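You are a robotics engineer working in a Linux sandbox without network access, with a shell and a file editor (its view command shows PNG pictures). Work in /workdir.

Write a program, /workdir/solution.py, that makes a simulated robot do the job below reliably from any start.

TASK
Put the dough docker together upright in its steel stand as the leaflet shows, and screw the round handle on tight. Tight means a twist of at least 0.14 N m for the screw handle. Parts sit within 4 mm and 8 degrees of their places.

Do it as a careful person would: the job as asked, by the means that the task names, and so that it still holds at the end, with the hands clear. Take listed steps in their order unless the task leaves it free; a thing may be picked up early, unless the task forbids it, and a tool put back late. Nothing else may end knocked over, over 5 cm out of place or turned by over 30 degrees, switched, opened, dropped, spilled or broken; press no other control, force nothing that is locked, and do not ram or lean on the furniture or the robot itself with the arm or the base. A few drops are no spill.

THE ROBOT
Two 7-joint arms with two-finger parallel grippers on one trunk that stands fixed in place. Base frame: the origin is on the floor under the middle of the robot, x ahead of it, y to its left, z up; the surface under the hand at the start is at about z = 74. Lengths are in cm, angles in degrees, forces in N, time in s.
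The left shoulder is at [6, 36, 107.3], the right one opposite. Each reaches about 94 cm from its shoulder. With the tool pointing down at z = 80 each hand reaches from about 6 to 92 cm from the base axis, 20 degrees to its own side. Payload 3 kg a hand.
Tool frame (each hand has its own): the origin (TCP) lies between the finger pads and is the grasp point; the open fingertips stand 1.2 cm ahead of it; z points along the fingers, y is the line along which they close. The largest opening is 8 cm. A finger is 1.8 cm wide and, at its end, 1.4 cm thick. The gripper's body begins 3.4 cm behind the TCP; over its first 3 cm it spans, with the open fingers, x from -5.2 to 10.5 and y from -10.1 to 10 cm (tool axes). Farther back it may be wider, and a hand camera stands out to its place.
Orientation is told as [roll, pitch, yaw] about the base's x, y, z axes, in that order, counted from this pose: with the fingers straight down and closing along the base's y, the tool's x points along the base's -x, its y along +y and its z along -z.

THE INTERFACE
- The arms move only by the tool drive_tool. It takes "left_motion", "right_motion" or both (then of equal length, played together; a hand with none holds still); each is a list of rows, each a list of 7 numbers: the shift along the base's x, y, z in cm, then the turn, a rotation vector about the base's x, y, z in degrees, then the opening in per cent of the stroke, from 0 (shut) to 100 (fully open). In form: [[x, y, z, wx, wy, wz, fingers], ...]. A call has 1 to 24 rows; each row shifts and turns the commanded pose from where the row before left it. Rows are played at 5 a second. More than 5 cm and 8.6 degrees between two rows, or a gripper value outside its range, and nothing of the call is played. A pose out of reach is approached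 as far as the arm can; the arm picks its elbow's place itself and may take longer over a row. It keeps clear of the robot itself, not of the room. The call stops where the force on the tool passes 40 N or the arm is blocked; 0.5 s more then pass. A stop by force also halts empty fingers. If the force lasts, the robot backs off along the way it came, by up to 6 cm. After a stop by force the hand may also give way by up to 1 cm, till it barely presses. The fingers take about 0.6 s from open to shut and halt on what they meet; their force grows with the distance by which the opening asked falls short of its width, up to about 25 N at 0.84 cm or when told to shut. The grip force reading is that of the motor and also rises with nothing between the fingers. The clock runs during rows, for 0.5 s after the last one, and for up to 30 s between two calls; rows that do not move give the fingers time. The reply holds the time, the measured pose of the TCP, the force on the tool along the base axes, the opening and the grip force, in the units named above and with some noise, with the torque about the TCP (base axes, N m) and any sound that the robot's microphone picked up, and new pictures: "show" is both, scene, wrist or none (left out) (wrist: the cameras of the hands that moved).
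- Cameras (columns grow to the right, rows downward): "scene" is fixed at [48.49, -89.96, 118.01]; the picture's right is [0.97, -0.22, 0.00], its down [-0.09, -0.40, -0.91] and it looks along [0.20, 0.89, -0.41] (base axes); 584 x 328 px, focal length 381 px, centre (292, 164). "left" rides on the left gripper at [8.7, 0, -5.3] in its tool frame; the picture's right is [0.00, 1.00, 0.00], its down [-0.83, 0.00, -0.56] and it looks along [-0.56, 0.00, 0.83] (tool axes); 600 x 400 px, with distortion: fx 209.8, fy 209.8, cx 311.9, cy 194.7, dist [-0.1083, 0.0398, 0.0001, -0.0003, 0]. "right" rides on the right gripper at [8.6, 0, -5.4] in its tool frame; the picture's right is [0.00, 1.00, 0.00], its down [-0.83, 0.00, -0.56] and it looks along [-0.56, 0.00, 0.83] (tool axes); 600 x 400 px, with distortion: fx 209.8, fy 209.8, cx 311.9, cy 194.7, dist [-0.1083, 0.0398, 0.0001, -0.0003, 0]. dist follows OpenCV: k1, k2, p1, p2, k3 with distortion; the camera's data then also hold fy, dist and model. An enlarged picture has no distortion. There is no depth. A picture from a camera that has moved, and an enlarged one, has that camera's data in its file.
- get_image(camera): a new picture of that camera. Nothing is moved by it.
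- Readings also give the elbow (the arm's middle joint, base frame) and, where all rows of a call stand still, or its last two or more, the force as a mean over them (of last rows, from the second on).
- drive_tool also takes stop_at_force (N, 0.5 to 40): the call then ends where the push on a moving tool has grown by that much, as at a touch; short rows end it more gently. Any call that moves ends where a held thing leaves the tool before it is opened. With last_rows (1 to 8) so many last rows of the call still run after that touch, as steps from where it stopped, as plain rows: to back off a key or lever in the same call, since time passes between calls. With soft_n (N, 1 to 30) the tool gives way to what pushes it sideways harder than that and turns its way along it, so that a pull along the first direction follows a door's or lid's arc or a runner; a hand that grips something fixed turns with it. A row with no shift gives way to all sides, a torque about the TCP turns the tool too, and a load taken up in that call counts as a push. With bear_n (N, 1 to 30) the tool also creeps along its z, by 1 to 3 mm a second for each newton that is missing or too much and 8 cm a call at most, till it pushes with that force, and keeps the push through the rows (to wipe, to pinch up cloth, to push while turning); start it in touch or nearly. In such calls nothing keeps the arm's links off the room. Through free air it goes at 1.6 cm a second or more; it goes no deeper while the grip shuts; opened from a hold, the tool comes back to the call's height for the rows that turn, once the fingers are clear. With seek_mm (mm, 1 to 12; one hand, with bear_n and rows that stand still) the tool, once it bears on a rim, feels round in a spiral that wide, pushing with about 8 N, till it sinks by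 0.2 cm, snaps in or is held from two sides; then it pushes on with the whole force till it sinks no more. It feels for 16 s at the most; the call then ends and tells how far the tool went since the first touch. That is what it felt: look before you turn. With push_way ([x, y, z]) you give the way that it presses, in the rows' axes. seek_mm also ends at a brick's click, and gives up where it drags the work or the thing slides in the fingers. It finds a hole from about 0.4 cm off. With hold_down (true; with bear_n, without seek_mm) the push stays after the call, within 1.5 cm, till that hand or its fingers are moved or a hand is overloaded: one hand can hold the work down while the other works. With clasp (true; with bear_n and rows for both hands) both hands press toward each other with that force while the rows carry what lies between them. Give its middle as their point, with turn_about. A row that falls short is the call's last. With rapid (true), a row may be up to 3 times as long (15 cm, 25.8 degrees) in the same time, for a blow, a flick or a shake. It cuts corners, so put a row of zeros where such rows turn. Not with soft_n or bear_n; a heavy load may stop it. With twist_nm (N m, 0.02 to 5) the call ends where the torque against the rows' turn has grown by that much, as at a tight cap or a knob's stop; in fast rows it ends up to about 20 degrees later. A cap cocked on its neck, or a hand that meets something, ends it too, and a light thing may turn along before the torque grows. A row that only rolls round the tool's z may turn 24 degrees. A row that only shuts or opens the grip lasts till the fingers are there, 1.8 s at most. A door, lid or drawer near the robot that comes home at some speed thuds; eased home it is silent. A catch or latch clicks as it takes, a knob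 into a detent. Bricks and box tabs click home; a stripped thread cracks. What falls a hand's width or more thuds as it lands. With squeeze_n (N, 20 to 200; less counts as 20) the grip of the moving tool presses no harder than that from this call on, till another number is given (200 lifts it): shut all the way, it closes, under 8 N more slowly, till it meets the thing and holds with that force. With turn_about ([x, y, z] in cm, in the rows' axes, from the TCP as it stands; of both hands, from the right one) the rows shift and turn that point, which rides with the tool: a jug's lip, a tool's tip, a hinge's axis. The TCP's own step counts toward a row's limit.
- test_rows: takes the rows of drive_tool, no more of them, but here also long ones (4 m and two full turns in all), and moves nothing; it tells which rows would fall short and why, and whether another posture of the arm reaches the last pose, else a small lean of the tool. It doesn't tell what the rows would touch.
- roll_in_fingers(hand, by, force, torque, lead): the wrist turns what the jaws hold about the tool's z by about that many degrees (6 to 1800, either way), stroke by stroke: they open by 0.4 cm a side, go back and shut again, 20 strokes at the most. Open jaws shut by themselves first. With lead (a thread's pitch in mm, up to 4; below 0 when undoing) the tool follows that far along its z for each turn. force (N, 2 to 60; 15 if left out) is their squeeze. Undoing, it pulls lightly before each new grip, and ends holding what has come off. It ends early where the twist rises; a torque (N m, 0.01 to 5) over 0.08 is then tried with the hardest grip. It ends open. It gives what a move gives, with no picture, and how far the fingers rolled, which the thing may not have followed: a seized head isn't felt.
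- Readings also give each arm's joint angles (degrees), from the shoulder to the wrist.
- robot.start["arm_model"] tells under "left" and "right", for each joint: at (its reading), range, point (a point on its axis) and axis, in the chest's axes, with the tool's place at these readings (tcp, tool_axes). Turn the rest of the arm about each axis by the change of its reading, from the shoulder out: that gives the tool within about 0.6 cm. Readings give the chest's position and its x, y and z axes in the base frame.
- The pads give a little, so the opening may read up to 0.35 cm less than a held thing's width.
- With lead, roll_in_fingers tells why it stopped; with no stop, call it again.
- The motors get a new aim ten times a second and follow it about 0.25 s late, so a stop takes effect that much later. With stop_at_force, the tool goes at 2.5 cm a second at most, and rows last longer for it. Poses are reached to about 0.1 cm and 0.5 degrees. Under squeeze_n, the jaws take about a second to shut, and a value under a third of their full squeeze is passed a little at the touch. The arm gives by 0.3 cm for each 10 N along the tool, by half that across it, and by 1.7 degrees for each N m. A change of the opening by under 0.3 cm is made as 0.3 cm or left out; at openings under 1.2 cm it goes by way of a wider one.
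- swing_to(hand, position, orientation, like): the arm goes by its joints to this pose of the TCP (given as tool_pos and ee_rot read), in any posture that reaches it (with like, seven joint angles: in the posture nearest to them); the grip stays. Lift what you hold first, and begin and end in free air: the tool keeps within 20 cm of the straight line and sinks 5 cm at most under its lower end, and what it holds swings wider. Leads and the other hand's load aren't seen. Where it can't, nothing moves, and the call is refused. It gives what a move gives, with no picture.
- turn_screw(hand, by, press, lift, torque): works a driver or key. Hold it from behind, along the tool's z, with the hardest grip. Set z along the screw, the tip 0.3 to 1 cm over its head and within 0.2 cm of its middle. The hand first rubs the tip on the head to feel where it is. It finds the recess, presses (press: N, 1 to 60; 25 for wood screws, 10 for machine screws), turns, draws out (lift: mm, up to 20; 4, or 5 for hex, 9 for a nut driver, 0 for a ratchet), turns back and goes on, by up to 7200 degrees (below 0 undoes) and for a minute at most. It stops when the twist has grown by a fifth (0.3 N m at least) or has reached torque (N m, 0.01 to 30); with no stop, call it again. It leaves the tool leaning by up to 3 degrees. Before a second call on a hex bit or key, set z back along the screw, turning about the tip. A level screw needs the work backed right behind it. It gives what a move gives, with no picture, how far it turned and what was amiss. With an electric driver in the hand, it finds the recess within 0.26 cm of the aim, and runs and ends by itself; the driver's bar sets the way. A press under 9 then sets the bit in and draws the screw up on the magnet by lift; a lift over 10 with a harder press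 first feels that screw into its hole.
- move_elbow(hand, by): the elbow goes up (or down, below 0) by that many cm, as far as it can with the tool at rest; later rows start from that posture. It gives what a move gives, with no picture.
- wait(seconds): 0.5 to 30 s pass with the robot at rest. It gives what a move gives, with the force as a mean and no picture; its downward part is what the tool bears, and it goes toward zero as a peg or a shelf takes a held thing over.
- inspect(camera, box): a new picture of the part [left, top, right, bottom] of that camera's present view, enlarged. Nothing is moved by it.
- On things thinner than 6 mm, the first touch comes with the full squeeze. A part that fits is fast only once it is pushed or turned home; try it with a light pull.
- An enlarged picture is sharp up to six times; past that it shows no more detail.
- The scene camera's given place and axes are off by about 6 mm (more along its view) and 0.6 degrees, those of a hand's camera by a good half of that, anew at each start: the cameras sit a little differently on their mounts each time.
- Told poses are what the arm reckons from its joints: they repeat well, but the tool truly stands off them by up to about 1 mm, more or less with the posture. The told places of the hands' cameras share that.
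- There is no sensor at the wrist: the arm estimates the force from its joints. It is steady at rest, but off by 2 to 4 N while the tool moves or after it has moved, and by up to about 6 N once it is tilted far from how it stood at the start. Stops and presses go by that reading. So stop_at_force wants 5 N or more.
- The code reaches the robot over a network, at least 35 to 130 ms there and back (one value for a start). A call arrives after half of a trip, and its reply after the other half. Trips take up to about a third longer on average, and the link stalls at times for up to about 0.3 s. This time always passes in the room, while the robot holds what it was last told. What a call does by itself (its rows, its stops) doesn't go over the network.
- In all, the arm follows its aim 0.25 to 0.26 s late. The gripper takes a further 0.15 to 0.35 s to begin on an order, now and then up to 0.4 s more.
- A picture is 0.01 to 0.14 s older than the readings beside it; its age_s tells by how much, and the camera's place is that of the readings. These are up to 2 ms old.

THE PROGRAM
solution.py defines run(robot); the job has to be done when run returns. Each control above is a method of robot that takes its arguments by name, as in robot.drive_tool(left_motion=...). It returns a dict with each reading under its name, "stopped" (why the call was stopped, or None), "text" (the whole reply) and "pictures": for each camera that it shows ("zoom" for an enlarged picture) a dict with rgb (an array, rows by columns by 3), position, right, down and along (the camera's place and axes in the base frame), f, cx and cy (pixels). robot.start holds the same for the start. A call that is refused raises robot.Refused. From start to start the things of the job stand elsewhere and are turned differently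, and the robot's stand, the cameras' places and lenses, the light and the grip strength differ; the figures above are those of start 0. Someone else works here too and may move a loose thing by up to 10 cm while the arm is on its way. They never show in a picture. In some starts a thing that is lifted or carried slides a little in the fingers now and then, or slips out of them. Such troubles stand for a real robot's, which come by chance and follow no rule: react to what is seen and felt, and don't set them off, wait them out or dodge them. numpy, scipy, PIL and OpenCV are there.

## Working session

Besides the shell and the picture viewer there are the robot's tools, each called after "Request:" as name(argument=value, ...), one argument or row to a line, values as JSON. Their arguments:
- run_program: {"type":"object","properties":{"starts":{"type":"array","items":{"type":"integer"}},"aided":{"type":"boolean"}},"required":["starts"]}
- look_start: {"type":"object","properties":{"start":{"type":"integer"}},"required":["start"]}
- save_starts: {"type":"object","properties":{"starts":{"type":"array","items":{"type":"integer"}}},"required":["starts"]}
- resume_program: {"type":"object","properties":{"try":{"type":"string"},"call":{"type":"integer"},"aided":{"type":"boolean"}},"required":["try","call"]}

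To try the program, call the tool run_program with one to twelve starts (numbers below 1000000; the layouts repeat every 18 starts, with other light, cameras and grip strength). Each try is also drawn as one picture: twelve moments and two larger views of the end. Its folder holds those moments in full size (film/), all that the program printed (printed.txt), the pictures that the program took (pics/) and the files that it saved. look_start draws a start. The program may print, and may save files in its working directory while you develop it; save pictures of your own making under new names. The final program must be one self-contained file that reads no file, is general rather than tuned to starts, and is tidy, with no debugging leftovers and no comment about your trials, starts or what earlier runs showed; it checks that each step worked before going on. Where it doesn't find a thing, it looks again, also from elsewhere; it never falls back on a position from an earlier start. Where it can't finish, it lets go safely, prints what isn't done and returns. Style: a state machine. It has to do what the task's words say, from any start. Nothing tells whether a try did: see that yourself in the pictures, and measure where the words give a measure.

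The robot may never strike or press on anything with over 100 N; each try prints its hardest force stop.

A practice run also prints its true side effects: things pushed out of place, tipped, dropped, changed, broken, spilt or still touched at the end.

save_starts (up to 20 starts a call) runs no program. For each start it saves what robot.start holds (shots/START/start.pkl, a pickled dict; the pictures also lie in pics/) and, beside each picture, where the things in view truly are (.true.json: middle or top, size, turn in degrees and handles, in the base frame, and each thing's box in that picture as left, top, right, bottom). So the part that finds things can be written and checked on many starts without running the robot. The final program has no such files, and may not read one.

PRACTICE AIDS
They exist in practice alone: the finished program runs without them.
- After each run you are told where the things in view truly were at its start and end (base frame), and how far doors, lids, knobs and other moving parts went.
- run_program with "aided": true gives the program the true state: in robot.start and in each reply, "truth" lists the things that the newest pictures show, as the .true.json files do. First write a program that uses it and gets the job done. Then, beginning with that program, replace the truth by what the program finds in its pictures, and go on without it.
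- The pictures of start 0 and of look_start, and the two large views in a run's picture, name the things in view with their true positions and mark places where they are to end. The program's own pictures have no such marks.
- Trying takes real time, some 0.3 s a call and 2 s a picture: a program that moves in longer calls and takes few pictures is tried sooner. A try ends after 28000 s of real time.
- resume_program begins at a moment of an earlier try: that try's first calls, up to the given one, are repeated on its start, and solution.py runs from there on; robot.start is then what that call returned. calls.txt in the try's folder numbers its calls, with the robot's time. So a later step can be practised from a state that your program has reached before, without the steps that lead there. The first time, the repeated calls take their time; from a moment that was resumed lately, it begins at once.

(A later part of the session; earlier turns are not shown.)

```bash
cd /workdir; wc -l dev/p*.py; cat dev/p3_arm.py
```

```text
  129 dev/p0_base.py
  216 dev/p1_vision.py
  181 dev/p2_models.py
  275 dev/p3_arm.py
  387 dev/p4_scene.py
  210 dev/p5_find.py
  431 dev/p6_job.py
 1829 total
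# ---------------------------------------------------------------- the arms

UPPER_ARM, FOREARM, WRIST_BACK, WRIST_SIDE = 32.66, 39.28, 20.7, 8.8
STROKE, PALM_BACK = 8.0, 3.4
HOME_JOINTS = [0, -30, 0, 156, 0, 54, 0]


class Setback(Exception):
    """A step did not work; the message says what was seen or felt."""


def balls(points, radius):
    return np.c_[points, np.full(len(points), radius)]


def carry_balls(axes, origins, spheres):
    """Balls of one frame, laid out for each of many frames."""
    centres = spheres[:, :3] @ np.swapaxes(axes, -1, -2) + origins[:, None]
    return np.dstack([centres, np.broadcast_to(spheres[:, 3], centres.shape[:2])])


# The gripper's body, the camera and the last link as balls in the tool's frame, margins included.
PALM = np.vstack([balls(block((-0.8, 0.8), np.linspace(-9.1, 9.1, 13), (-4.4,)), 1.3),
                  balls(block((0,), np.linspace(-7.4, 7.4, 7), (-7.2,)), 3.5),
                  balls(block((-2.6, -4.2), (-0.9, 0.9), (-4.5, -6.6)), 1.6)])
CAMERA = np.vstack([balls([[9.1, 0, -6.1]], 2.6), balls([[4.5, 0, -9.5], [7.0, 0, -8.8]], 2.2)])
FLANGE = balls([[0, 0, -13], [0, 0, -18]], 5.2)


def finger_balls(width, gap):
    """Points of the room that the fingers sweep when they close from gap to width."""
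    across = (-0.9, -0.3, 0.3, 0.9)
    parts = [block(across, np.linspace(width / 2, gap / 2 + 1.4, 6), (1.2,))]
    parts += [block(across, (width / 2, gap / 2 + 0.7, gap / 2 + out), (z,))
              for z, out in ((0.3, 1.45), (-0.6, 1.55), (-1.5, 2.1), (-2.5, 2.6))]
    points = np.vstack(parts)
    return balls(np.vstack([points, points * [1, -1, 1]]), 0.0)


def hand_bodies(gap):
    """What the hand's own camera sees of the hand, as convex bodies in the tool's frame."""
    pad = block((-0.9, 0.9), (gap / 2, gap / 2 + 1.5), (-0.55, 1.2))
    shank = np.vstack([block((-0.9, 0.9), (gap / 2 + 0.1, gap / 2 + 1.55), (-0.5,)),
                       block((-1.1, 1.1), (gap / 2 + 0.1, gap / 2 + 2.7), (-2.4, -3.5))])
    return [pad, shank, pad * [1, -1, 1], shank * [1, -1, 1], block((-5.2, 2.3), (-10, 10), (-3.3, -6))]


def fit_pads(sights, along):
    """Where the finger pads seem to be for a camera that sits off its told place, most of all along its view."""
    spread, found = [0.4, 0.4, 0.4, 0.3, 0.3, 0.3], []
    for depth in np.arange(-1.8, 1.9, 0.3):
        seen, _ = fit(sights, frame(depth * along), spread, reaches=(16, 12, 8, 5), search=1.3, slack=3)
        for reaches in ((16, 10, 6), (6, 4, 3, 3)):
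            seen, score = fit(sights, frame(seen[:3, 3]), spread, reaches, slack=0.05)
        found.append((seen, score))
    return best_fit(found)


class Arm:
    """One arm with its gripper and its camera."""

    def __init__(self, robot, side):
        start, model = robot.start, robot.start["arm_model"][side]
        self.robot, self.side, self.readings = robot, side, dict(start)
        self.shoulder = carry(frame(start["chest position"], np.transpose(start["chest axes"])), model["point"][0])
        self.outward = np.sign(self.shoulder[1])
        self.sense = np.sign(np.dot(model["axis"][6], model["tool_axes"][2]))
        self.twists = np.sort(self.sense * np.array(model["range"][6]))
        self.knob = balls([[2.5, 5.5 * self.outward, -13], [5.0, 4.0 * self.outward, -13]], 4.2)
        self.lens = start["pictures"][side]
        self.aim = self.pose
        self.asked_gap = min(self.gap, STROKE)
        self.mount = inverse(self.tool) @ View(self.lens).camera
        self.correction = np.eye(4)
        self.tone = WOOD
        self.held = None  # the part in the fingers, placed in the tool's frame

    # ---- readings

    def call(self, control, **arguments):
        reply = getattr(self.robot, control)(**arguments)
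        self.readings.update(reply)
        return reply

    def reading(self, name):
        return np.array(self.readings[f"{self.side}_{name}"], float)

    @property
    def gap(self):
        return float(self.reading("finger_gap"))

    @property
    def pose(self):
        pose = np.r_[self.reading("tool_pos"), self.reading("ee_rot")]
        yaw = heading(pose[:3] - self.shoulder) - self.sense * self.reading("joint angles")[6]
        pose[5] = yaw + wrap(pose[5] - yaw)
        return pose

    @property
    def tool(self):
        return frame_of(self.pose)

    @property
    def home(self):
        return np.array([42, self.shoulder[1], 102, 0, 0, 0.0])

    # ---- what the arm can do

    def posture(self, poses):
        """The wrist's centre, the forearm's way back, the wrist's side and the stretch, with the elbow up."""
        along = tool_axes(poses)[..., 2]
        hub = poses[:, :3] - WRIST_BACK * along
        back = unit(unit(self.shoulder - hub) + 0.7 * Z)
        for _ in range(3):
            side = unit(back - (back * along).sum(1, keepdims=True) * along)
            wrist = hub + WRIST_SIDE * side
            stretch = np.linalg.norm(self.shoulder - wrist, axis=1)
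            inward = unit(self.shoulder - wrist)
            upward = unit(Z - inward[:, 2:] * inward)
            rise = np.arccos(np.clip((stretch ** 2 + FOREARM ** 2 - UPPER_ARM ** 2) / (2 * stretch * FOREARM), -1, 1))
            rise = rise[:, None] + np.radians(12.1)
            back = np.cos(rise) * inward + np.sin(rise) * upward
        return wrist, back, side, stretch

    def strain(self, poses, reach=70.8):
        """How hard each pose is on the joints: near 0 when easy, infinite beyond their reach."""
        axes = tool_axes(poses)
        wrist, back, side, stretch = self.posture(poses)
        bearing = heading(wrist - self.shoulder)
        twist = np.degrees(np.arctan2(-(side * axes[..., 1]).sum(1), (side * axes[..., 0]).sum(1)))
        twist = bearing - poses[:, 5] + wrap(twist - bearing + poses[:, 5])
        spare = np.minimum(twist - self.twists[0], self.twists[1] - twist)
        bend = angle(-back, axes[..., 2])
        unflipped = (np.cross(axes[..., 2], side) * np.cross(self.shoulder - wrist, Z)).sum(1) > 0.25 * stretch
        fits = ((stretch > 27) & (stretch < reach) & (spare > 10) & (bend > 22) & (bend < 150) & unflipped
                & (poses[:, 1] * self.outward > -20))
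        cost = (np.clip(stretch - 66, 0, None) * 0.8 + np.clip(40 - spare, 0, None) * 0.05
                + np.clip(40 - bend, 0, None) * 0.1 + np.abs(twist) * 0.012)
        return np.where(fits, cost, np.inf)

    def ways(self, a, b):
        """The straight way between two poses, and ways on which the hand is upright and drawn in at their middle."""
        middle = (a + b) / 2 * [1, 1, 1, 0, 0, 1]
        inward = unit((self.shoulder - middle[:3]) * [1, 1, 0])
        return [[a, b]] + [[a, shifted(middle, pull * inward), b] for pull in (0, 8, 16, 24)]

    def body(self, poses, fingers):
        """The hand and the forearm as balls, for each pose."""
        axes = tool_axes(poses)
        wrist, back, side, _ = self.posture(poses)
        hinge = np.cross(axes[..., 2], side)
        centres = [wrist + k * hinge for k in (-8.3, 0, 8.3)] + [wrist - WRIST_SIDE * side - 2 * axes[..., 2]]
        centres += [wrist + d * back + k * hinge for d in (8, 16, 24) for k in (-5, 5)]
        forearm = np.dstack([np.stack(centres, 1), np.full((len(poses), len(centres)), 6.6)])
        hand = np.vstack([fingers, PALM, CAMERA, FLANGE, self.knob])
        return np.hstack([carry_balls(axes, poses[:, :3], hand), forearm])

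    def load(self):
        """The fingers as they stand and what they hold, as balls in the tool's frame."""
        fingers = finger_balls(self.gap, max(self.gap, self.asked_gap))
        return fingers if self.held is None else np.vstack([fingers, balls(self.held.points[::4], 0.0)])

    # ---- moving

    def rows_to(self, start, goal, step):
        path = np.linspace(start, goal, 9)
        axes = tool_axes(path)
        swing = np.linalg.norm(turn_vector(axes[1:] @ np.swapaxes(axes[:-1], 1, 2)), axis=1).max() * 8
        count = int(np.ceil(max(np.linalg.norm(goal[:3] - start[:3]) / step, swing / 8.2, 1)))
        marks = np.r_[0:count, count - 0.3, count] / count if count > 1 else np.array([0.0, 1.0])
        path = start + marks[:, None] * (goal - start)
        axes = tool_axes(path)
        return np.c_[np.diff(path[:, :3], axis=0), turn_vector(axes[1:] @ np.swapaxes(axes[:-1], 1, 2)),
                     np.full(len(path) - 1, 100 * self.asked_gap / STROKE)]

    def play(self, rows, **options):
        return self.call("drive_tool", **{f"{self.side}_motion": rows}, **options)

    def drive(self, *route, step=4.5, **guard):
        """Go straight from pose to pose; False if something stopped the arm."""
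        route = [self.aim] + [np.array(pose, float) for pose in route]
        rows = np.vstack([self.rows_to(a, b, step) for a, b in zip(route, route[1:])])
        for first in range(0, len(rows), 24):
            if self.play(rows[first:first + 24].tolist(), **guard)["stopped"]:
                self.aim = self.pose
                break
        else:
            self.aim = route[-1]
        if self.held is not None and self.gap < self.held.kind.width_in(self.held.place) - 0.6:
            name, self.held = self.held.kind.name, None
            raise Setback(f"the {name} slipped out of the fingers")
        return not self.readings["stopped"]

    def go(self, *route, within=0.6, step=4.5):
        """Go through free air, and correct what the joints leave undone at the end."""
        goal = np.array(route[-1], float)
        for _ in range(4):
            if not self.drive(*route, step=step):
                raise Setback(f"the {self.side} arm was stopped: {self.readings['stopped']}")
            miss = goal - self.pose
            if np.linalg.norm(miss[:3]) < within and np.abs(miss[3:]).max() < 0.3 + 5 * within:
                return
            if np.linalg.norm(self.reading("force")) > 11:
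                self.aim = self.pose
                raise Setback(f"the {self.side} hand met something")
            self.aim, route = goal - miss, [goal]
        if np.linalg.norm(miss[:3]) > 1:
            self.aim = self.pose
            raise Setback(f"the {self.side} arm fell short of its pose")

    def raise_elbow(self):
        """Undo the elbow's sideways drift, which leads to the joints' ends and takes the forearm off its way."""
        if abs(self.reading("joint angles")[2]) < 10:
            return
        if np.allclose(self.aim, self.home):
            self.call("swing_to", hand=self.side, position=self.home[:3].tolist(), orientation=[0, 0, 0],
                      like=HOME_JOINTS)
        else:
            self.call("move_elbow", hand=self.side, by=30)

    def set_gap(self, gap):
        self.asked_gap = float(np.clip(gap, 0, STROKE))
        self.drive(self.aim)

    def release(self, gap=STROKE):
        self.held = None
        self.set_gap(gap)

    # ---- looking

    def pixels(self, local):
        """Where points of the camera's frame lie in its distorted picture."""
        k1, k2 = self.lens["dist"][:2]
        flat = local[..., :2] / np.maximum(local[..., 2:], 0.3)
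        spread = np.minimum((flat ** 2).sum(-1, keepdims=True), 4)
        return flat * (1 + k1 * spread + k2 * spread ** 2) * self.lens["f"] + [self.lens["cx"], self.lens["cy"]]

    def picture(self, points=None, margin=1.0):
        """The whole picture, or an enlarged one of the given points and a margin round them."""
        if points is None:
            return self.call("get_image", camera=self.side)["pictures"][self.side]
        size = np.array(self.lens["rgb"].shape[1::-1], float)
        local = carry(inverse(self.tool @ self.mount @ self.correction), points)
        pixels = np.clip(self.pixels(local), 0, size)
        low, high = pixels.min(0), pixels.max(0)
        pad = margin * self.lens["f"] / max(np.median(local[:, 2]), 3)
        half = np.clip(((high - low + 2 * pad) / size).max(), 0.17, 0.98) * size / 2
        middle = np.clip((low + high) / 2, half, size - half)
        box = np.round(np.r_[middle - half, middle + half]).astype(int).tolist()
        return self.call("inspect", camera=self.side, box=box)["pictures"]["zoom"]

    def look(self, points=None, margin=1.0, past_held=True):
        """A view with the camera's true place, in which the hand (and what it holds) is masked."""
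        view = View(self.picture(points, margin), self.tone)
        view.camera = view.camera @ self.correction
        view.tool = self.tool
        bodies = hand_bodies(self.gap) + (self.held.bodies if self.held and past_held else [])
        view.hidden = cv2.dilate(view.paint([carry(view.tool, body) for body in bodies]), np.ones((9, 9), np.uint8))
        return view

    def calibrate(self):
        """Find how the camera truly sits from the finger pads, whose places are known; False if that fails."""
        sights = []
        for gap, sides in ((2.0, [(1, -1)]), (STROKE, [(1,), (-1,)])):
            self.set_gap(gap)
            for side in sides:
                pads = np.vstack([hand_bodies(self.gap)[0] * [1, sign, 1] for sign in side])
                view = View(self.picture(carry(self.tool, pads), 0.8), self.tone)
                sights.append((view.seen_from(self.tool), pads_shape(self.gap)))
        seen, score = fit_pads(sights, self.mount[:3, 2])
        if score > 0.65:
            self.correction = inverse(self.mount) @ inverse(seen) @ self.mount
        return score > 0.65
```

```bash
cd /workdir; cat dev/p6_job.py
```

```text
# ---------------------------------------------------------------- the job

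LOOK_HEIGHT = 99.0  # of the TCP: the open fingers pass over the axle's tip
LOOK_LEAN = 52  # a hand that leans more can't see what is under it from two sides
SURVEYS = [((42, 36), (66, 36), (66, 10), (46, 12)), ((36, 48), (58, 54), (70, 24), (56, 2), (38, 18))]
GOOD_FIT = 0.4
HOVER = 0.4  # of a part over its place, before it is lowered
PROBES = [(0, 0), (0.16, 0), (-0.16, 0), (0.08, 0.14), (-0.08, -0.14), (-0.08, 0.14), (0.08, -0.14),
          (0.32, 0), (-0.32, 0)]
TWIST = 0.25  # N m, with a margin over the 0.14 that is asked
HANDLE_GRIP = 2.6  # over its middle, when it is turned
PITCH = 1.25  # mm, of the axle's thread
SETBACKS_A_STEP, PICKS_A_STEP = 9, 12


class Job:
    """The state machine: each state is a method that returns the next one."""

    def __init__(self, robot):
        self.troubles = (Setback, robot.Refused, ValueError)  # the last comes from a fit with nothing to go on
        self.arms = [Arm(robot, side) for side in ("left", "right")]
        self.scene = Scene(self.arms)
        self.arm = self.part = self.grasp = self.stroke = None
        self.retry = self.calibrate  # the state that follows a setback
        self.surveys = self.setbacks = self.picks = 0
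        self.tight = False  # whether the handle has borne the twist

    def run(self, state):
        while state:
            try:
                state = state()
            except self.troubles as setback:
                print(f"Setback: {setback}.")
                self.setbacks += 1
                state = self.recover if self.setbacks <= SETBACKS_A_STEP else self.give_up

    @property
    def kind(self):
        """The sort of part that is due."""
        return ORDER[len(self.scene.built)]

    # ---- shared moves

    def travel(self, arm, goal, without=()):
        """Take an arm to a pose by a clear way, with the other arm at its home."""
        for other in self.arms:
            if other is not arm and apart(other.aim, other.home) > 1:
                other.go(*self.scene.route(other, other.home))
                other.raise_elbow()
        arm.go(*self.scene.route(arm, goal, without))
        arm.raise_elbow()

    def two_views(self, arm, points, attitude, height, margin, without, used=()):
        views = []
        for pose in self.scene.vantages(arm, points, attitude, height, without, used):
            self.travel(arm, pose)
            views.append(arm.look(points, margin))
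        return views

    def measure_part(self, part):
        """Fit a loose part in two enlarged views, and from elsewhere if need be; forget it if it isn't there."""
        kind, used = part.kind, []
        arm = min(self.arms, key=lambda arm: apart(arm.shoulder, part.middle))
        attitude = [0, 0, heading(part.middle - arm.shoulder)]
        standing = kind is AXLE and part.upright
        points = part.points if standing else part.middle + circle(max(kind.radius, kind.high - kind.mark[2]), 0)
        while len(used) < 4:
            views = self.two_views(arm, points, attitude, LOOK_HEIGHT, 1.8, [part], used)
            if not views:
                break
            place, score = (fit_part(part.shape, views, [part.place], (0.5, 0.5, 0.1, 1, 1, 0.5), 1.3) if standing
                            else fit_resting(kind, views, np.r_[part.middle[:2], self.scene.floor(part.middle[None])]))
            if score > GOOD_FIT:
                part.place, part.views = place, views
                if kind is AXLE and self.scene.boards[0].distance(carry(place, Z * (AXLE.low + 1))) > -0.02:
                    self.measure_ends(arm, part, attitude)
                part.place = self.scene.settle(part, part.views)[0]
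                return
            used += views
        self.scene.loose.remove(part)

    def measure_ends(self, arm, axle, attitude):
        """Fit the axle outside its holder, where it may be turned anyhow, in enlarged views of its ends."""
        views = []
        for z in (-16, -16 if axle.upright else -2):
            end = axle.points[np.abs(AXLE.points[:, 2] - z) < 5]
            views += self.two_views(arm, end, attitude, LOOK_HEIGHT, 1.8, [axle], views)
        place, score = fit_turned_axle(axle, views) if views else (None, 0)
        if score > GOOD_FIT:
            axle.place, axle.views = place, axle.views if axle.upright else views

    def measure_in_hand(self, arm):
        """Correct the place of the held part, which may have slid in the fingers; False if it can't be made out."""
        held = arm.held
        far = held.kind.points[:, 2] < (-10 if held.kind is AXLE else np.inf)
        for _ in range(3):
            view = arm.look(carry(arm.tool, held.points[far]), 0.7, past_held=False)
            place, score = fit_held(held, view.seen_from(view.tool))
            if score < GOOD_FIT:
                return False
            moved, held.place = np.linalg.norm(place[:3, 3] - held.place[:3, 3]), place
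            if moved < 0.7:
                break
        return True

    def probe(self, arm, start, offset, depth):
        """Lower the held part from a little off the start, by depth or until it is stopped; gives how far it sank."""
        across = tool_axes(start)[:, 1]
        over = shifted(start, np.dot(offset, [np.cross(across, Z), across]))
        if not np.allclose(arm.aim, over):
            arm.go(shifted(arm.aim, Z * (over[2] - arm.aim[2])), over, within=0.04, step=1.2)
        arm.drive(shifted(over, -Z * depth), stop_at_force=7)
        return start[2] - arm.pose[2]

    def enter(self, arm, start, depth, least):
        """Probe round the start until the held part no longer lands on the rim; gives how far it sank."""
        for offset in PROBES:
            if (sunk := self.probe(arm, start, offset, depth)) > least:
                return sunk
        raise Setback(f"the {self.kind.name} does not find its way in")

    def feed(self, arm, depth, least):
        """Lower the held part by depth or until it is stopped; where that is too soon, feel for the way on."""
        start = arm.aim
        sunk = self.enter(arm, start, depth, HOVER + 0.3)
        for _ in range(2):
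            if sunk < least:
                arm.play([[0] * 7] * 3, bear_n=5, seek_mm=3, push_way=[0, 0, -1])
                arm.aim = arm.pose
                arm.drive(shifted(arm.aim, Z * (start[2] - depth - arm.aim[2])), stop_at_force=7)
                sunk = start[2] - arm.pose[2]
        if sunk < least:
            raise Setback(f"the {self.kind.name} caught {sunk - HOVER:.1f} cm down its way")

    def put_down(self, arm):
        """Put the held part on a free place of the table."""
        kind = arm.held.kind
        for _ in range(2):
            cost, pose, place = self.scene.plan_set_down(arm, kind, arm.held.place)
            if np.isinf(cost):
                self.let_down(arm)
                raise Setback(f"the {kind.name} had to be put down as it hung")
            self.travel(arm, shifted(pose, Z * 2.5))
            before = arm.held.place
            self.measure_in_hand(arm)
            if angle(before[:3, 2], arm.held.place[:3, 2]) < 8:
                break
        pose = pose_near(place @ inverse(arm.held.place), pose)
        arm.go(shifted(pose, Z * 1.2), within=0.1, step=1.5)
        arm.drive(shifted(pose, -Z * 0.1), stop_at_force=6)
        arm.release(min(kind.width_in(arm.held.place) + 2, STROKE))
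        self.scene.loose.insert(0, Thing(kind, place))
        self.rise(arm, 6)

    def let_down(self, arm):
        """Lower the held part on a free place by touch alone."""
        spots, _ = self.scene.free_spots(arm, arm.held.kind)
        if not len(spots):
            raise Setback(f"there is no place to put the {arm.held.kind.name} down")
        pose = np.r_[spots[0] + 2 * Z, 0, 0, heading(spots[0] - arm.shoulder)]
        self.travel(arm, shifted(pose, Z * (3 - arm.held.kind.low)))
        arm.drive(pose, stop_at_force=6)
        arm.release()
        self.rise(arm, 6)

    def rise(self, arm, by):
        arm.go(shifted(arm.aim, Z * by), step=2.5)

    # ---- states

    def calibrate(self):
        """Find how each hand's camera sits on its mount."""
        for arm in self.arms:
            for x, y in SURVEYS[0]:
                self.travel(arm, shifted(arm.home, [x - 42, (y - 36) * arm.outward, 0]))
                if arm.calibrate():
                    break
            else:
                raise Setback(f"the {arm.side} camera can't make out its own fingers")
        self.retry = self.survey
        return self.survey

    def survey(self):
        """Look over the whole table and note where everything is."""
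        scene, views = self.scene, []
        self.surveys += 1
        for arm in self.arms:
            own = []
            for x, y in SURVEYS[self.setbacks > 1 and self.surveys % 2 == 0 and not arm.held]:
                self.travel(arm, np.r_[x, y * arm.outward, arm.home[2:]])
                own.append(arm.look())
            arm.tone = wood_tone(own)
            for view in own:
                view.tone = arm.tone
            views += own
        scene.update(views)
        return self.measure

    def measure(self):
        """Look closely at each part that has only been sighted, and see that none is missing."""
        scene, self.retry = self.scene, self.survey
        while sighted := scene.weed():
            self.measure_part(sighted[0])
        if scene.newest and scene.lacking(self.kind, scene.loose):
            return self.verify
        scene.newest = None
        missing = sorted({kind.name for kind in ORDER if scene.lacking(kind, scene.loose) > 0})
        if missing and self.setbacks < 2:
            raise Setback(f"not in sight: {', '.join(missing)}")
        return self.choose

    def choose(self):
        """Settle on the next part, or on one that is in its way, and on how to take it."""
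        scene, self.retry = self.scene, self.survey
        if len(scene.built) == len(ORDER):
            return self.finish
        if self.picks == PICKS_A_STEP:
            return self.give_up
        if self.arm and self.arm.held:
            return self.aim
        due = [part for part in scene.near(scene.stand, np.inf) if part.kind is self.kind]
        for part in due:
            self.part, self.grasp = part, scene.plan_pick(part)
            for other in scene.near(part, 16) if self.grasp.cost > EASY + 5 else ():
                if scene.plan_pick(part, [other]).cost < self.grasp.cost - 3 and (aside := scene.plan_pick(other)).arm:
                    print(f"The {other.kind.name} is in the way of the {part.kind.name} and is taken first.")
                    self.part, self.grasp = other, aside
                    break
            if self.grasp.arm and (self.grasp.cost < EASY or self.picks % 4 != 3):
                return self.pick
        for part in due:
            self.stroke = scene.plan_push(part)
            if self.stroke:
                self.part = part
                return self.push
        if due and self.grasp.arm:
            return self.pick
        for part in due:
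            part.views = []
        raise Setback(f"no {self.kind.name} is in sight and within reach")

    def push(self):
        """Push a part that leaves the hand no room to where it can be gripped."""
        (arm, first, last), part = self.stroke, self.part
        self.arm, self.picks = arm, self.picks + 1
        print(f"The {part.kind.name} lies cramped and is pushed into the open.")
        arm.set_gap(0)
        self.travel(arm, shifted(first, Z * 5))
        arm.go(shifted(first, Z * 3), within=0.08)
        part.views = []
        if not arm.drive(first, stop_at_force=10):
            raise Setback(f"the fingers met something beside the {part.kind.name}")
        arm.drive(last, stop_at_force=10)
        part.place = frame((arm.pose - first)[:3] * [1, 1, 0]) @ part.place
        self.rise(arm, 6)
        arm.asked_gap = STROKE
        return self.measure

    def pick(self):
        """Take a last close look at the part, grip it and lift it."""
        part, kind = self.part, self.part.kind
        _, arm, held, planned, gap = self.grasp
        self.arm, arm.asked_gap = arm, gap
        self.picks += 1
        closing = tool_axes(planned)[:, 1]
        upward = unit(Z - closing[2] * closing) * max(4.2, part.points[:, 2].max() - planned[2] + 2.4)
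        self.travel(arm, shifted(planned, upward))
        points = part.points
        near = arm.look(points[np.linalg.norm(points - planned[:3], axis=1) < (8 if part.upright else 14)], 1.0)
        place, score = self.scene.settle(part, part.views + [near], search=0.4)
        pose = pose_near(place @ inverse(held), planned)
        if score < GOOD_FIT or np.linalg.norm((pose - planned)[:3]) > 0.6 or np.abs(pose - planned)[3:].max() > 12:
            part.views = []
            raise Setback(f"the {kind.name} is not where it was")
        part.place = place
        arm.go(shifted(pose, upward * 0.6), within=0.08)
        if not arm.drive(pose, stop_at_force=10) and np.linalg.norm(arm.pose[:3] - pose[:3]) > 0.3:
            part.views = []
            raise Setback(f"the fingers met something on their way to the {kind.name}")
        self.scene.loose.remove(part)
        held = inverse(arm.tool) @ place
        arm.set_gap(0)
        if not -0.55 < arm.gap - kind.width_in(held) < 0.3:
            raise Setback(f"the fingers closed to {arm.gap:.1f} cm on the {kind.name}")
        held[1, 3] -= carry(held, Z * kind.grips[0])[1]
        arm.held = Thing(kind, held)
        arm.go(*self.scene.way_up(arm), step=1.2)
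        return self.aim

    def aim(self):
        """Bring the part right over its place, measuring both with the same camera."""
        arm, scene, kind = self.arm, self.scene, self.arm.held.kind
        cost, yaw, planned = scene.plan_mount(arm, kind, arm.held.place)
        if np.isinf(cost):
            return self.set_down
        target = scene.stand if kind is AXLE else scene.built[0]
        marks = carry(target.place, circle(1.5, STAND.high, 8) if kind is AXLE else AXLE.solids[0].points[::4])
        looking, hanging = leaning_less(planned, LOOK_LEAN), np.vstack([arm.load(), CAMERA])
        hang = (hanging[:, 3] - hanging[:, :3] @ tool_axes(looking)[2]).max()
        height, used = marks[:, 2].max() + hang + 3, target.views if self.setbacks else ()
        target.views = self.two_views(arm, marks, looking[3:], height, 1.6, [target], used)
        if not self.measure_in_hand(arm):
            raise Setback(f"the {kind.name} can't be made out in the fingers")
        mouth = scene.find_mouth(target.views)
        cost, yaw, planned = scene.plan_mount(arm, kind, arm.held.place)
        if np.isinf(cost):
            return self.set_down
        over = pose_near(level(mouth + Z * (HOVER - kind.low), yaw) @ inverse(arm.held.place), planned)
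        self.retry, scene.newest = self.verify, Thing(kind, scene.seat(kind))
        self.travel(arm, shifted(over, Z * 2), without=[scene.newest])
        arm.go(over, within=0.04, step=1.2)
        return self.lower

    def lower(self):
        """Lower the axle into its socket, or another part over the thread, and let go."""
        arm, kind = self.arm, self.kind
        above = carry(arm.tool, arm.held.place[:3, 3])[2] - self.scene.seat(kind)[2, 3]
        if kind is AXLE:
            self.feed(arm, above + 0.2, above - 0.4)
        elif kind is HANDLE:
            # Beside its bore the handle lands on the tip; over the thread it sinks half a centimetre farther.
            start = arm.aim
            on_tip = max(self.probe(arm, start, (0, 0.75), above), HOVER - 0.2)
            if on_tip > above - 0.3 or self.enter(arm, start, above, on_tip + 0.28) > on_tip + 0.9:
                raise Setback("the handle did not meet the thread")
        else:
            headroom = (arm.held.place[2, 3] + PALM_BACK) / -arm.held.place[2, 2] - 0.45
            self.feed(arm, min(above - 0.15, HOVER - kind.low + min(headroom, 4.0)), THREAD + 0.75)
        arm.release()
        self.rise(arm, 5.5)
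        return self.screw if kind is HANDLE else self.verify

    def screw(self):
        """Take the handle from above and start its thread under a light push."""
        grip = carry(self.scene.seat(HANDLE), Z * HANDLE_GRIP)
        self.arm = arm = min(self.arms, key=lambda arm: apart(arm.shoulder, grip))
        self.retry, self.tight, arm.asked_gap = self.verify, False, STROKE
        pose = np.r_[grip, 0, 0, heading(grip - arm.shoulder) + 45]
        self.travel(arm, shifted(pose, Z * 4.5))
        arm.go(pose, within=0.08, step=1.5)
        arm.set_gap(0)
        if abs(arm.gap - HANDLE.width) > 0.4:
            raise Setback(f"the fingers closed to {arm.gap:.1f} cm on the handle")
        arm.play([[0, 0, 0, 0, 0, -15, 0]] * 6, bear_n=5, twist_nm=TWIST)
        arm.aim = arm.pose
        arm.release()
        return self.tighten

    def tighten(self):
        """Roll the handle down its thread until the twist is reached twice running."""
        arm, felt = self.arm, False
        for _ in range(7):
            arm.go(np.r_[carry(self.scene.seat(HANDLE), Z * HANDLE_GRIP), 0, 0, arm.aim[5]], within=0.08, step=1.2)
            reply = arm.call("roll_in_fingers", hand=arm.side, by=900, force=20, torque=TWIST, lead=PITCH)
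            arm.aim = arm.pose
            arm.release()  # all the way, since the handle may cling to a pad
            before, felt = felt, "torque asked for" in (reply["stopped"] or "")
            if before and felt and reply["fingers rolled"] < 120:
                self.tight = True
                self.rise(arm, 6)
                return self.verify
        raise Setback("the handle does not get tight")

    def verify(self):
        """See that the part sits in its place."""
        arm, scene, kind = self.arm, self.scene, self.kind
        part, self.retry = Thing(kind, scene.seat(kind)), self.survey
        arm.asked_gap = STROKE
        attitude, height = [0, 0, heading(part.middle - arm.shoulder)], max(LOOK_HEIGHT, part.points[:, 2].max() + 4)
        guesses = [part.place @ level((0, 0, 0), a) for a in ((0, 10, 20) if kind is PIN_WHEEL else (0,))]
        guesses += [frame(Z * up) @ part.place for up in (0.5, 1.0) if kind is HANDLE]
        spread, used = (0.1, 0.1, 0.2, 1, 1, 0.5 if kind is AXLE else 4), []
        for quick in (True, False, False)[kind in (AXLE, HANDLE):]:
            views = ([arm.look(part.points)] if quick else
                     self.two_views(arm, part.points, attitude, height, 1.0, [scene.newest, *scene.built], used))
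            used += views
            place, score = fit_part(part.shape, views, guesses, spread, search=0.3) if views else (None, 0)
            if score > GOOD_FIT and abs(place[2, 3] - part.place[2, 3]) < 0.35 and (self.tight or kind is not HANDLE):
                break
            if score > GOOD_FIT and kind is HANDLE:
                self.retry = self.screw
                raise Setback("the handle is not screwed home")
        else:
            raise Setback(f"the {kind.name} is not in its place")
        if kind is AXLE:
            part.place = place
        scene.built.append(part)
        scene.newest, self.setbacks, self.picks = None, 0, 0
        print(f"Step {len(scene.built)}: the {kind.name} is in place.")
        return self.choose

    def set_down(self):
        """Put the part down so that it can be taken in a better way or by the other arm."""
        self.put_down(self.arm)
        return self.measure

    def recover(self):
        """Back out, and go on from what is now the case."""
        for arm in self.arms:
            if arm.held is None and arm.asked_gap < arm.gap + 0.3 < STROKE:
                arm.release(arm.gap + 1.0)
            if arm.aim[2] < arm.home[2] - 1:
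                arm.drive(shifted(arm.aim, Z * 5), step=2.5)
                arm.aim = arm.pose
            if arm.held is None:
                arm.asked_gap = STROKE
        if self.arm and self.arm.held:
            self.retry, self.scene.newest = self.survey, None
            return (self.set_down, self.aim, self.survey)[self.setbacks % 3]
        return self.retry

    def give_up(self):
        """Let go safely and tell what is left."""
        for arm in self.arms:
            for step in (self.recover, lambda: arm.held and self.put_down(arm)) * 3:
                with contextlib.suppress(*self.troubles):
                    step()
        return self.finish

    def finish(self):
        """Take the hands away and tell how far the job got."""
        for arm in self.arms:
            with contextlib.suppress(*self.troubles):
                arm.go(*self.scene.route(arm, arm.home))
        left = [kind.name for kind in ORDER[len(self.scene.built):]]
        print(f"Not done: {', '.join(left)}." if left else "Done: the docker is together and its handle is tight.")


def run(robot):
    job = Job(robot)
    job.run(job.calibrate)
```

```bash
cd /workdir; sed -n 145,215p runs/033_start107/log.txt | cut -c1-230
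```

```text
[284 t347] STATE choose 9 mem 254
[284 t347]   plan guide wheel right [ 58.96 -31.94  75.65  -0.56   9.56  44.06] held [-0.19  0.    1.1 ] tau 10 gap 7.0 cost 5.4 without [] (0.4s)
[284 t347] STATE pick 9 mem 254
[287 t352]   fit#53 guide wheel [41, 44, 286] [ 58.87 -31.94  74.49] axis [-0.01 -0.    1.  ] tilt 0.6 yaw -0.4 score 0.94 (0.0s)
[291 t358] STATE aim 9 mem 254
[296 t363]   inhand#54 guide wheel [295] [-0.2   0.    1.18] moved [-0.    0.    0.09] [-0.31 -0.1   0.11] scores [0.86 0.86 0.28 0.21 0.87 0.12] gap 5.05
[296 t363]   mouth#55 [292, 294] [64.53  6.47 94.63] axis [0.01 0.   1.  ] tilt 0.4 yaw 0.0 score 0.54
[301 t368] STATE lower 9 mem 254
[302 t370]   probe guide wheel (0, 0) sunk 2.74 of 2.72
[304 t372] STATE verify 9 mem 254
[305 t372]   fit#56 guide wheel [304] [64.53  6.48 92.61] axis [-0.    0.01  1.  ] tilt 0.9 yaw 0.6 score 0.87 (0.0s)
[305 t372] STATE choose 10 mem 254
[305 t372]   plan handle right [ 74.41 -18.29  77.32   0.   -30.61  83.98] held [ 2.6   0.   -0.52] tau 60 gap 4.2 cost 5.1 without [] (0.5s)
[305 t372] STATE pick 10 mem 254
[307 t379]     move_elbow right {'hand': 'right', 'by': 30} pos [74.35, -18.2, 81.54] [0.2, -30.5, 83.9] F [-1.2, -1.6, 1.9] T [0.05, -0.31, 0.0] gap 4.22 | None ['right hand out of reach, approached as far as the arm can: row 1']
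[308 t379]   fit#57 handle [80, 82, 307] [ 74.   -20.81  76.41] axis [-0.11 -0.99 -0.01] tilt 90.7 yaw 0.2 score 0.76 (0.0s)
[314 t386] STATE aim 10 mem 254
[317 t391]     drive_tool right {} pos [53.52, 7.24, 99.11] [0.2, 51.8, 132.0] F [-1.4, -1.6, 0.3] T [0.03, -0.27, 0.12] gap 2.39 | None ['right hand out of reach, approached as far as the arm can: row 3 (row 3: the arm would meet
[318 t392]     drive_tool right {} pos [53.53, 7.23, 99.09] [0.1, 51.7, 132.0] F [-1.3, -1.6, 0.3] T [0.04, -0.27, 0.12] gap 2.39 | None ['right hand out of reach, approached as far as the arm can: row 1 (row 1: the arm would meet
[319 t392]     drive_tool right {} pos [53.53, 7.23, 99.09] [0.1, 51.7, 132.0] F [-1.3, -1.6, 0.3] T [0.03, -0.27, 0.11] gap 2.39 | None ['right hand out of reach, approached as far as the arm can: row 1 (row 1: the arm would meet
[320 t393]     drive_tool right {} pos [53.53, 7.23, 99.09] [0.1, 51.7, 132.0] F [-1.3, -1.6, 0.2] T [0.02, -0.27, 0.12] gap 2.39 | None ['right hand out of reach, approached as far as the arm can: row 1 (row 1: the arm would meet
[320 t393] SETBACK the right arm fell short of its pose
[320 t393] STATE recover 10 mem 254
[321 t394] STATE aim 10 mem 254
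[322 t395]     drive_tool right {} pos [52.6, 9.17, 102.78] [-0.5, 52.0, 131.9] F [-1.4, -1.0, 1.9] T [-0.18, 0.02, 0.11] gap 2.39 | None ['right hand out of reach, approached as far as the arm can: row 1 (row 1: the arm would mee
[323 t396]     drive_tool right {} pos [52.58, 9.19, 102.73] [-0.3, 52.0, 132.0] F [-1.4, -0.8, 1.7] T [-0.26, 0.0, 0.32] gap 2.39 | None ['right hand out of reach, approached as far as the arm can: row 1 (row 1: the arm would mee
[324 t397]     drive_tool right {} pos [52.58, 9.19, 102.72] [-0.3, 52.0, 132.0] F [-1.4, -0.8, 1.7] T [-0.25, -0.01, 0.32] gap 2.39 | None ['right hand out of reach, approached as far as the arm can: row 1 (row 1: the arm would m
[325 t398]     drive_tool right {} pos [52.58, 9.19, 102.72] [-0.3, 52.0, 132.0] F [-1.4, -0.7, 1.8] T [-0.25, 0.0, 0.32] gap 2.39 | None ['right hand out of reach, approached as far as the arm can: row 1 (row 1: the arm would mee
[325 t398] SETBACK the right arm fell short of its pose
[325 t398] STATE recover 10 mem 254
[325 t398] STATE survey 10 mem 254
[327 t403]     swing_to right {'hand': 'right', 'position': [42.0, -36.0, 102.0], 'orientation': [0, 0, 0], 'like': [0, -30, 0, 156, 0, 54, 0]} pos [42.01, -35.99, 101.98] [-0.1, -0.3, 0.2] F [-1.0, -1.1, 0.9] T [-0.09, -0.34, 0.3
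[329 t406]     move_elbow left {'hand': 'left', 'by': 30} pos [36.03, 48.04, 101.99] [0.2, 0.2, 0.4] F [0.6, 1.3, 0.3] T [0.01, -0.03, -0.04] gap 7.94 | None ['left hand out of reach, approached as far as the arm can: row 1']
[336 t413]     move_elbow left {'hand': 'left', 'by': 30} pos [56.05, 2.07, 102.0] [0.2, 0.2, 0.4] F [-0.9, 1.2, -1.2] T [-0.1, -0.11, -0.05] gap 7.94 | None ['left hand out of reach, approached as far as the arm can: row 1']
[339 t416]     move_elbow left {'hand': 'left', 'by': 30} pos [38.08, 18.1, 101.98] [0.2, 0.2, 0.4] F [0.2, 1.5, -0.3] T [-0.24, -0.05, 0.0] gap 7.94 | None ['left hand out of reach, approached as far as the arm can: row 1']
[349 t426]     move_elbow right {'hand': 'right', 'by': 30} pos [45.97, -12.04, 101.94] [-0.1, 0.0, 0.1] F [-0.3, -0.2, -0.2] T [-0.07, -0.2, -0.09] gap 2.39 | None ['right hand out of reach, approached as far as the arm can: row 
[350 t426]   views [329, 331, 333, 336, 339, 342, 344, 346, 349] tones [ 0.29 -0.41  4.68  0.27 -0.39  4.75]
[350 t426]   fixtures stand [64.72  6.64] 0.0 0.76; leaflet [81.24  5.7 ] 1.0 0.91; axle board [ 63.37 -17.14] -0.3 0.81; pin wheel board [64.86 32.02] -0.4 0.84; axle [64.51  6.47] 0.0 0.00; guide wheel [64.62  6.57] 0.0 0.00; pi
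[350 t426]   loose 
[350 t426] STATE measure 10 mem 254
[350 t426] STATE choose 10 mem 254
[350 t426] STATE aim 10 mem 254
[352 t433]     move_elbow right {'hand': 'right', 'by': 30} pos [57.17, -0.99, 99.08] [0.1, 51.8, 132.1] F [-0.9, -0.3, -0.2] T [-0.44, -0.15, 0.16] gap 2.39 | None ['right hand out of reach, approached as far as the arm can: row 
[354 t434]     drive_tool right {} pos [53.38, 7.46, 99.14] [0.1, 51.9, 132.1] F [-0.7, 1.5, 0.3] T [-0.43, -0.32, -0.17] gap 2.39 | None ['right hand out of reach, approached as far as the arm can: row 3 (row 3: the arm would mee
[355 t435]     drive_tool right {} pos [53.38, 7.44, 99.11] [0.1, 51.8, 132.2] F [-0.6, 1.4, 0.2] T [-0.43, -0.31, -0.18] gap 2.39 | None ['right hand out of reach, approached as far as the arm can: row 1 (row 1: the arm would mee
[356 t436]     drive_tool right {} pos [53.38, 7.44, 99.12] [0.1, 51.8, 132.1] F [-0.6, 1.3, 0.2] T [-0.44, -0.31, -0.17] gap 2.39 | None ['right hand out of reach, approached as far as the arm can: row 1 (row 1: the arm would mee
[357 t436]     drive_tool right {} pos [53.38, 7.44, 99.12] [0.1, 51.8, 132.1] F [-0.6, 1.3, 0.2] T [-0.43, -0.3, -0.17] gap 2.39 | None ['right hand out of reach, approached as far as the arm can: row 1 (row 1: the arm would meet
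[357 t436] SETBACK the right arm fell short of its pose
[357 t436] STATE recover 10 mem 254
[358 t437] STATE set_down 10 mem 254
[360 t442]     move_elbow right {'hand': 'right', 'by': 30} pos [46.79, 16.22, 78.61] [-0.4, -29.7, 120.0] F [-1.7, -1.2, -0.3] T [0.12, -0.39, 0.16] gap 2.39 | None ['right hand out of reach, approached as far as the arm can: row
[361 t442]   inhand#58 handle [360] [ 2.68 -0.01 -0.44] moved [ 0.03 -0.01  0.08] [ 1.   -0.3   0.19] scores [0.57 0.38 0.17 0.18 0.43 0.12] gap 2.39
[365 t447] STATE measure 10 mem 254
[367 t453]     swing_to right {'hand': 'right', 'position': [42.0, -36.0, 102.0], 'orientation': [0, 0, 0], 'like': [0, -30, 0, 156, 0, 54, 0]} pos [42.0, -35.99, 101.98] [-0.1, -0.2, 0.2] F [-1.1, -1.1, 2.1] T [-0.04, -0.35, -0.0
[371 t458]     move_elbow left {'hand': 'left', 'by': 30} pos [43.25, -6.09, 99.01] [0.2, 0.3, -27.3] F [0.4, 1.4, -0.2] T [-0.18, 0.0, -0.07] gap 7.94 | None ['left hand out of reach, approached as far as the arm can: row 1']
[372 t458]   fit#59 handle [368, 371] [47.92 13.85 75.18] axis [ 0.5  -0.87 -0.01] tilt 90.5 yaw -170.0 score 0.71 (0.6s)
[372 t458]   fit#60 handle [368, 371] [47.92 13.85 75.17] axis [ 0.5  -0.86 -0.01] tilt 90.5 yaw -157.0 score 0.69 (0.1s)
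[372 t458] STATE choose 10 mem 254
[372 t458]   plan handle left [ 48.88  12.18  75.91   0.    40.46 -59.9 ] held [1.   0.   1.75] tau 50 gap 4.2 cost 3.9 without [] (1.2s)
[372 t458] STATE pick 10 mem 254
[374 t464]   fit#61 handle [368, 371, 373] [47.88 13.85 75.2 ] axis [ 0.5  -0.87 -0.01] tilt 90.6 yaw -157.7 score 0.71 (0.0s)
[380 t471] STATE aim 10 mem 254
[382 t476]     move_elbow left {'hand': 'left', 'by': 30} pos [59.19, 3.1, 103.39] [0.3, -50.4, -86.3] F [0.9, 0.4, -2.2] T [-0.19, 0.05, 0.03] gap 2.32 | None ['left hand out of reach, approached as far as the arm can: row 1']
[385 t478]     move_elbow left {'hand': 'left', 'by': 30} pos [70.28, 3.73, 103.3] [0.3, -50.4, -86.3] F [1.7, -0.3, -2.2] T [-0.35, 0.09, -0.08] gap 2.32 | None ['left hand out of reach, approached as far as the arm can: row 1']
[387 t478]   inhand#62 handle [386] [ 0.95 -0.03  1.79] moved [ 0.02 -0.02  0.06] [ 0.28 -0.35 -0.59] scores [0.74 0.73 0.73 0.4  0.63 0.45] gap 2.32
[387 t478]   mouth#63 [382, 385] [64.46  6.4  94.61] axis [-0.   -0.01  1.  ] tilt 0.4 yaw 0.0 score 0.68
[389 t480]     move_elbow left {'hand': 'left', 'by': 30} pos [64.46, 7.17, 102.35] [1.3, -50.3, -87.3] F [2.1, -0.4, -0.9] T [0.1, 0.27, 0.03] gap 2.32 | None ['left hand out of reach, approached as far as the arm can: row 1']
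[391 t482] STATE lower 10 mem 254
[396 t487]     drive_tool left {'stop_at_force': 7} pos [65.17, 7.26, 100.0] [1.6, -50.2, -87.7] F [1.6, -0.3, 0.4] T [-0.01, 0.23, -0.04] gap 2.32 | stopped in row 1 (left hand): the force on the tool changed by as much as was as
[396 t487]   probe handle (0, 0.75) sunk 0.40 of 1.82
[401 t492]     drive_tool left {'stop_at_force': 7} pos [64.44, 7.09, 99.46] [1.0, -49.8, -87.2] F [0.9, 1.3, -1.0] T [-0.41, 0.33, 0.17] gap 2.32 | stopped in row 1 (left hand): the force on the tool changed by as much as was ask
```

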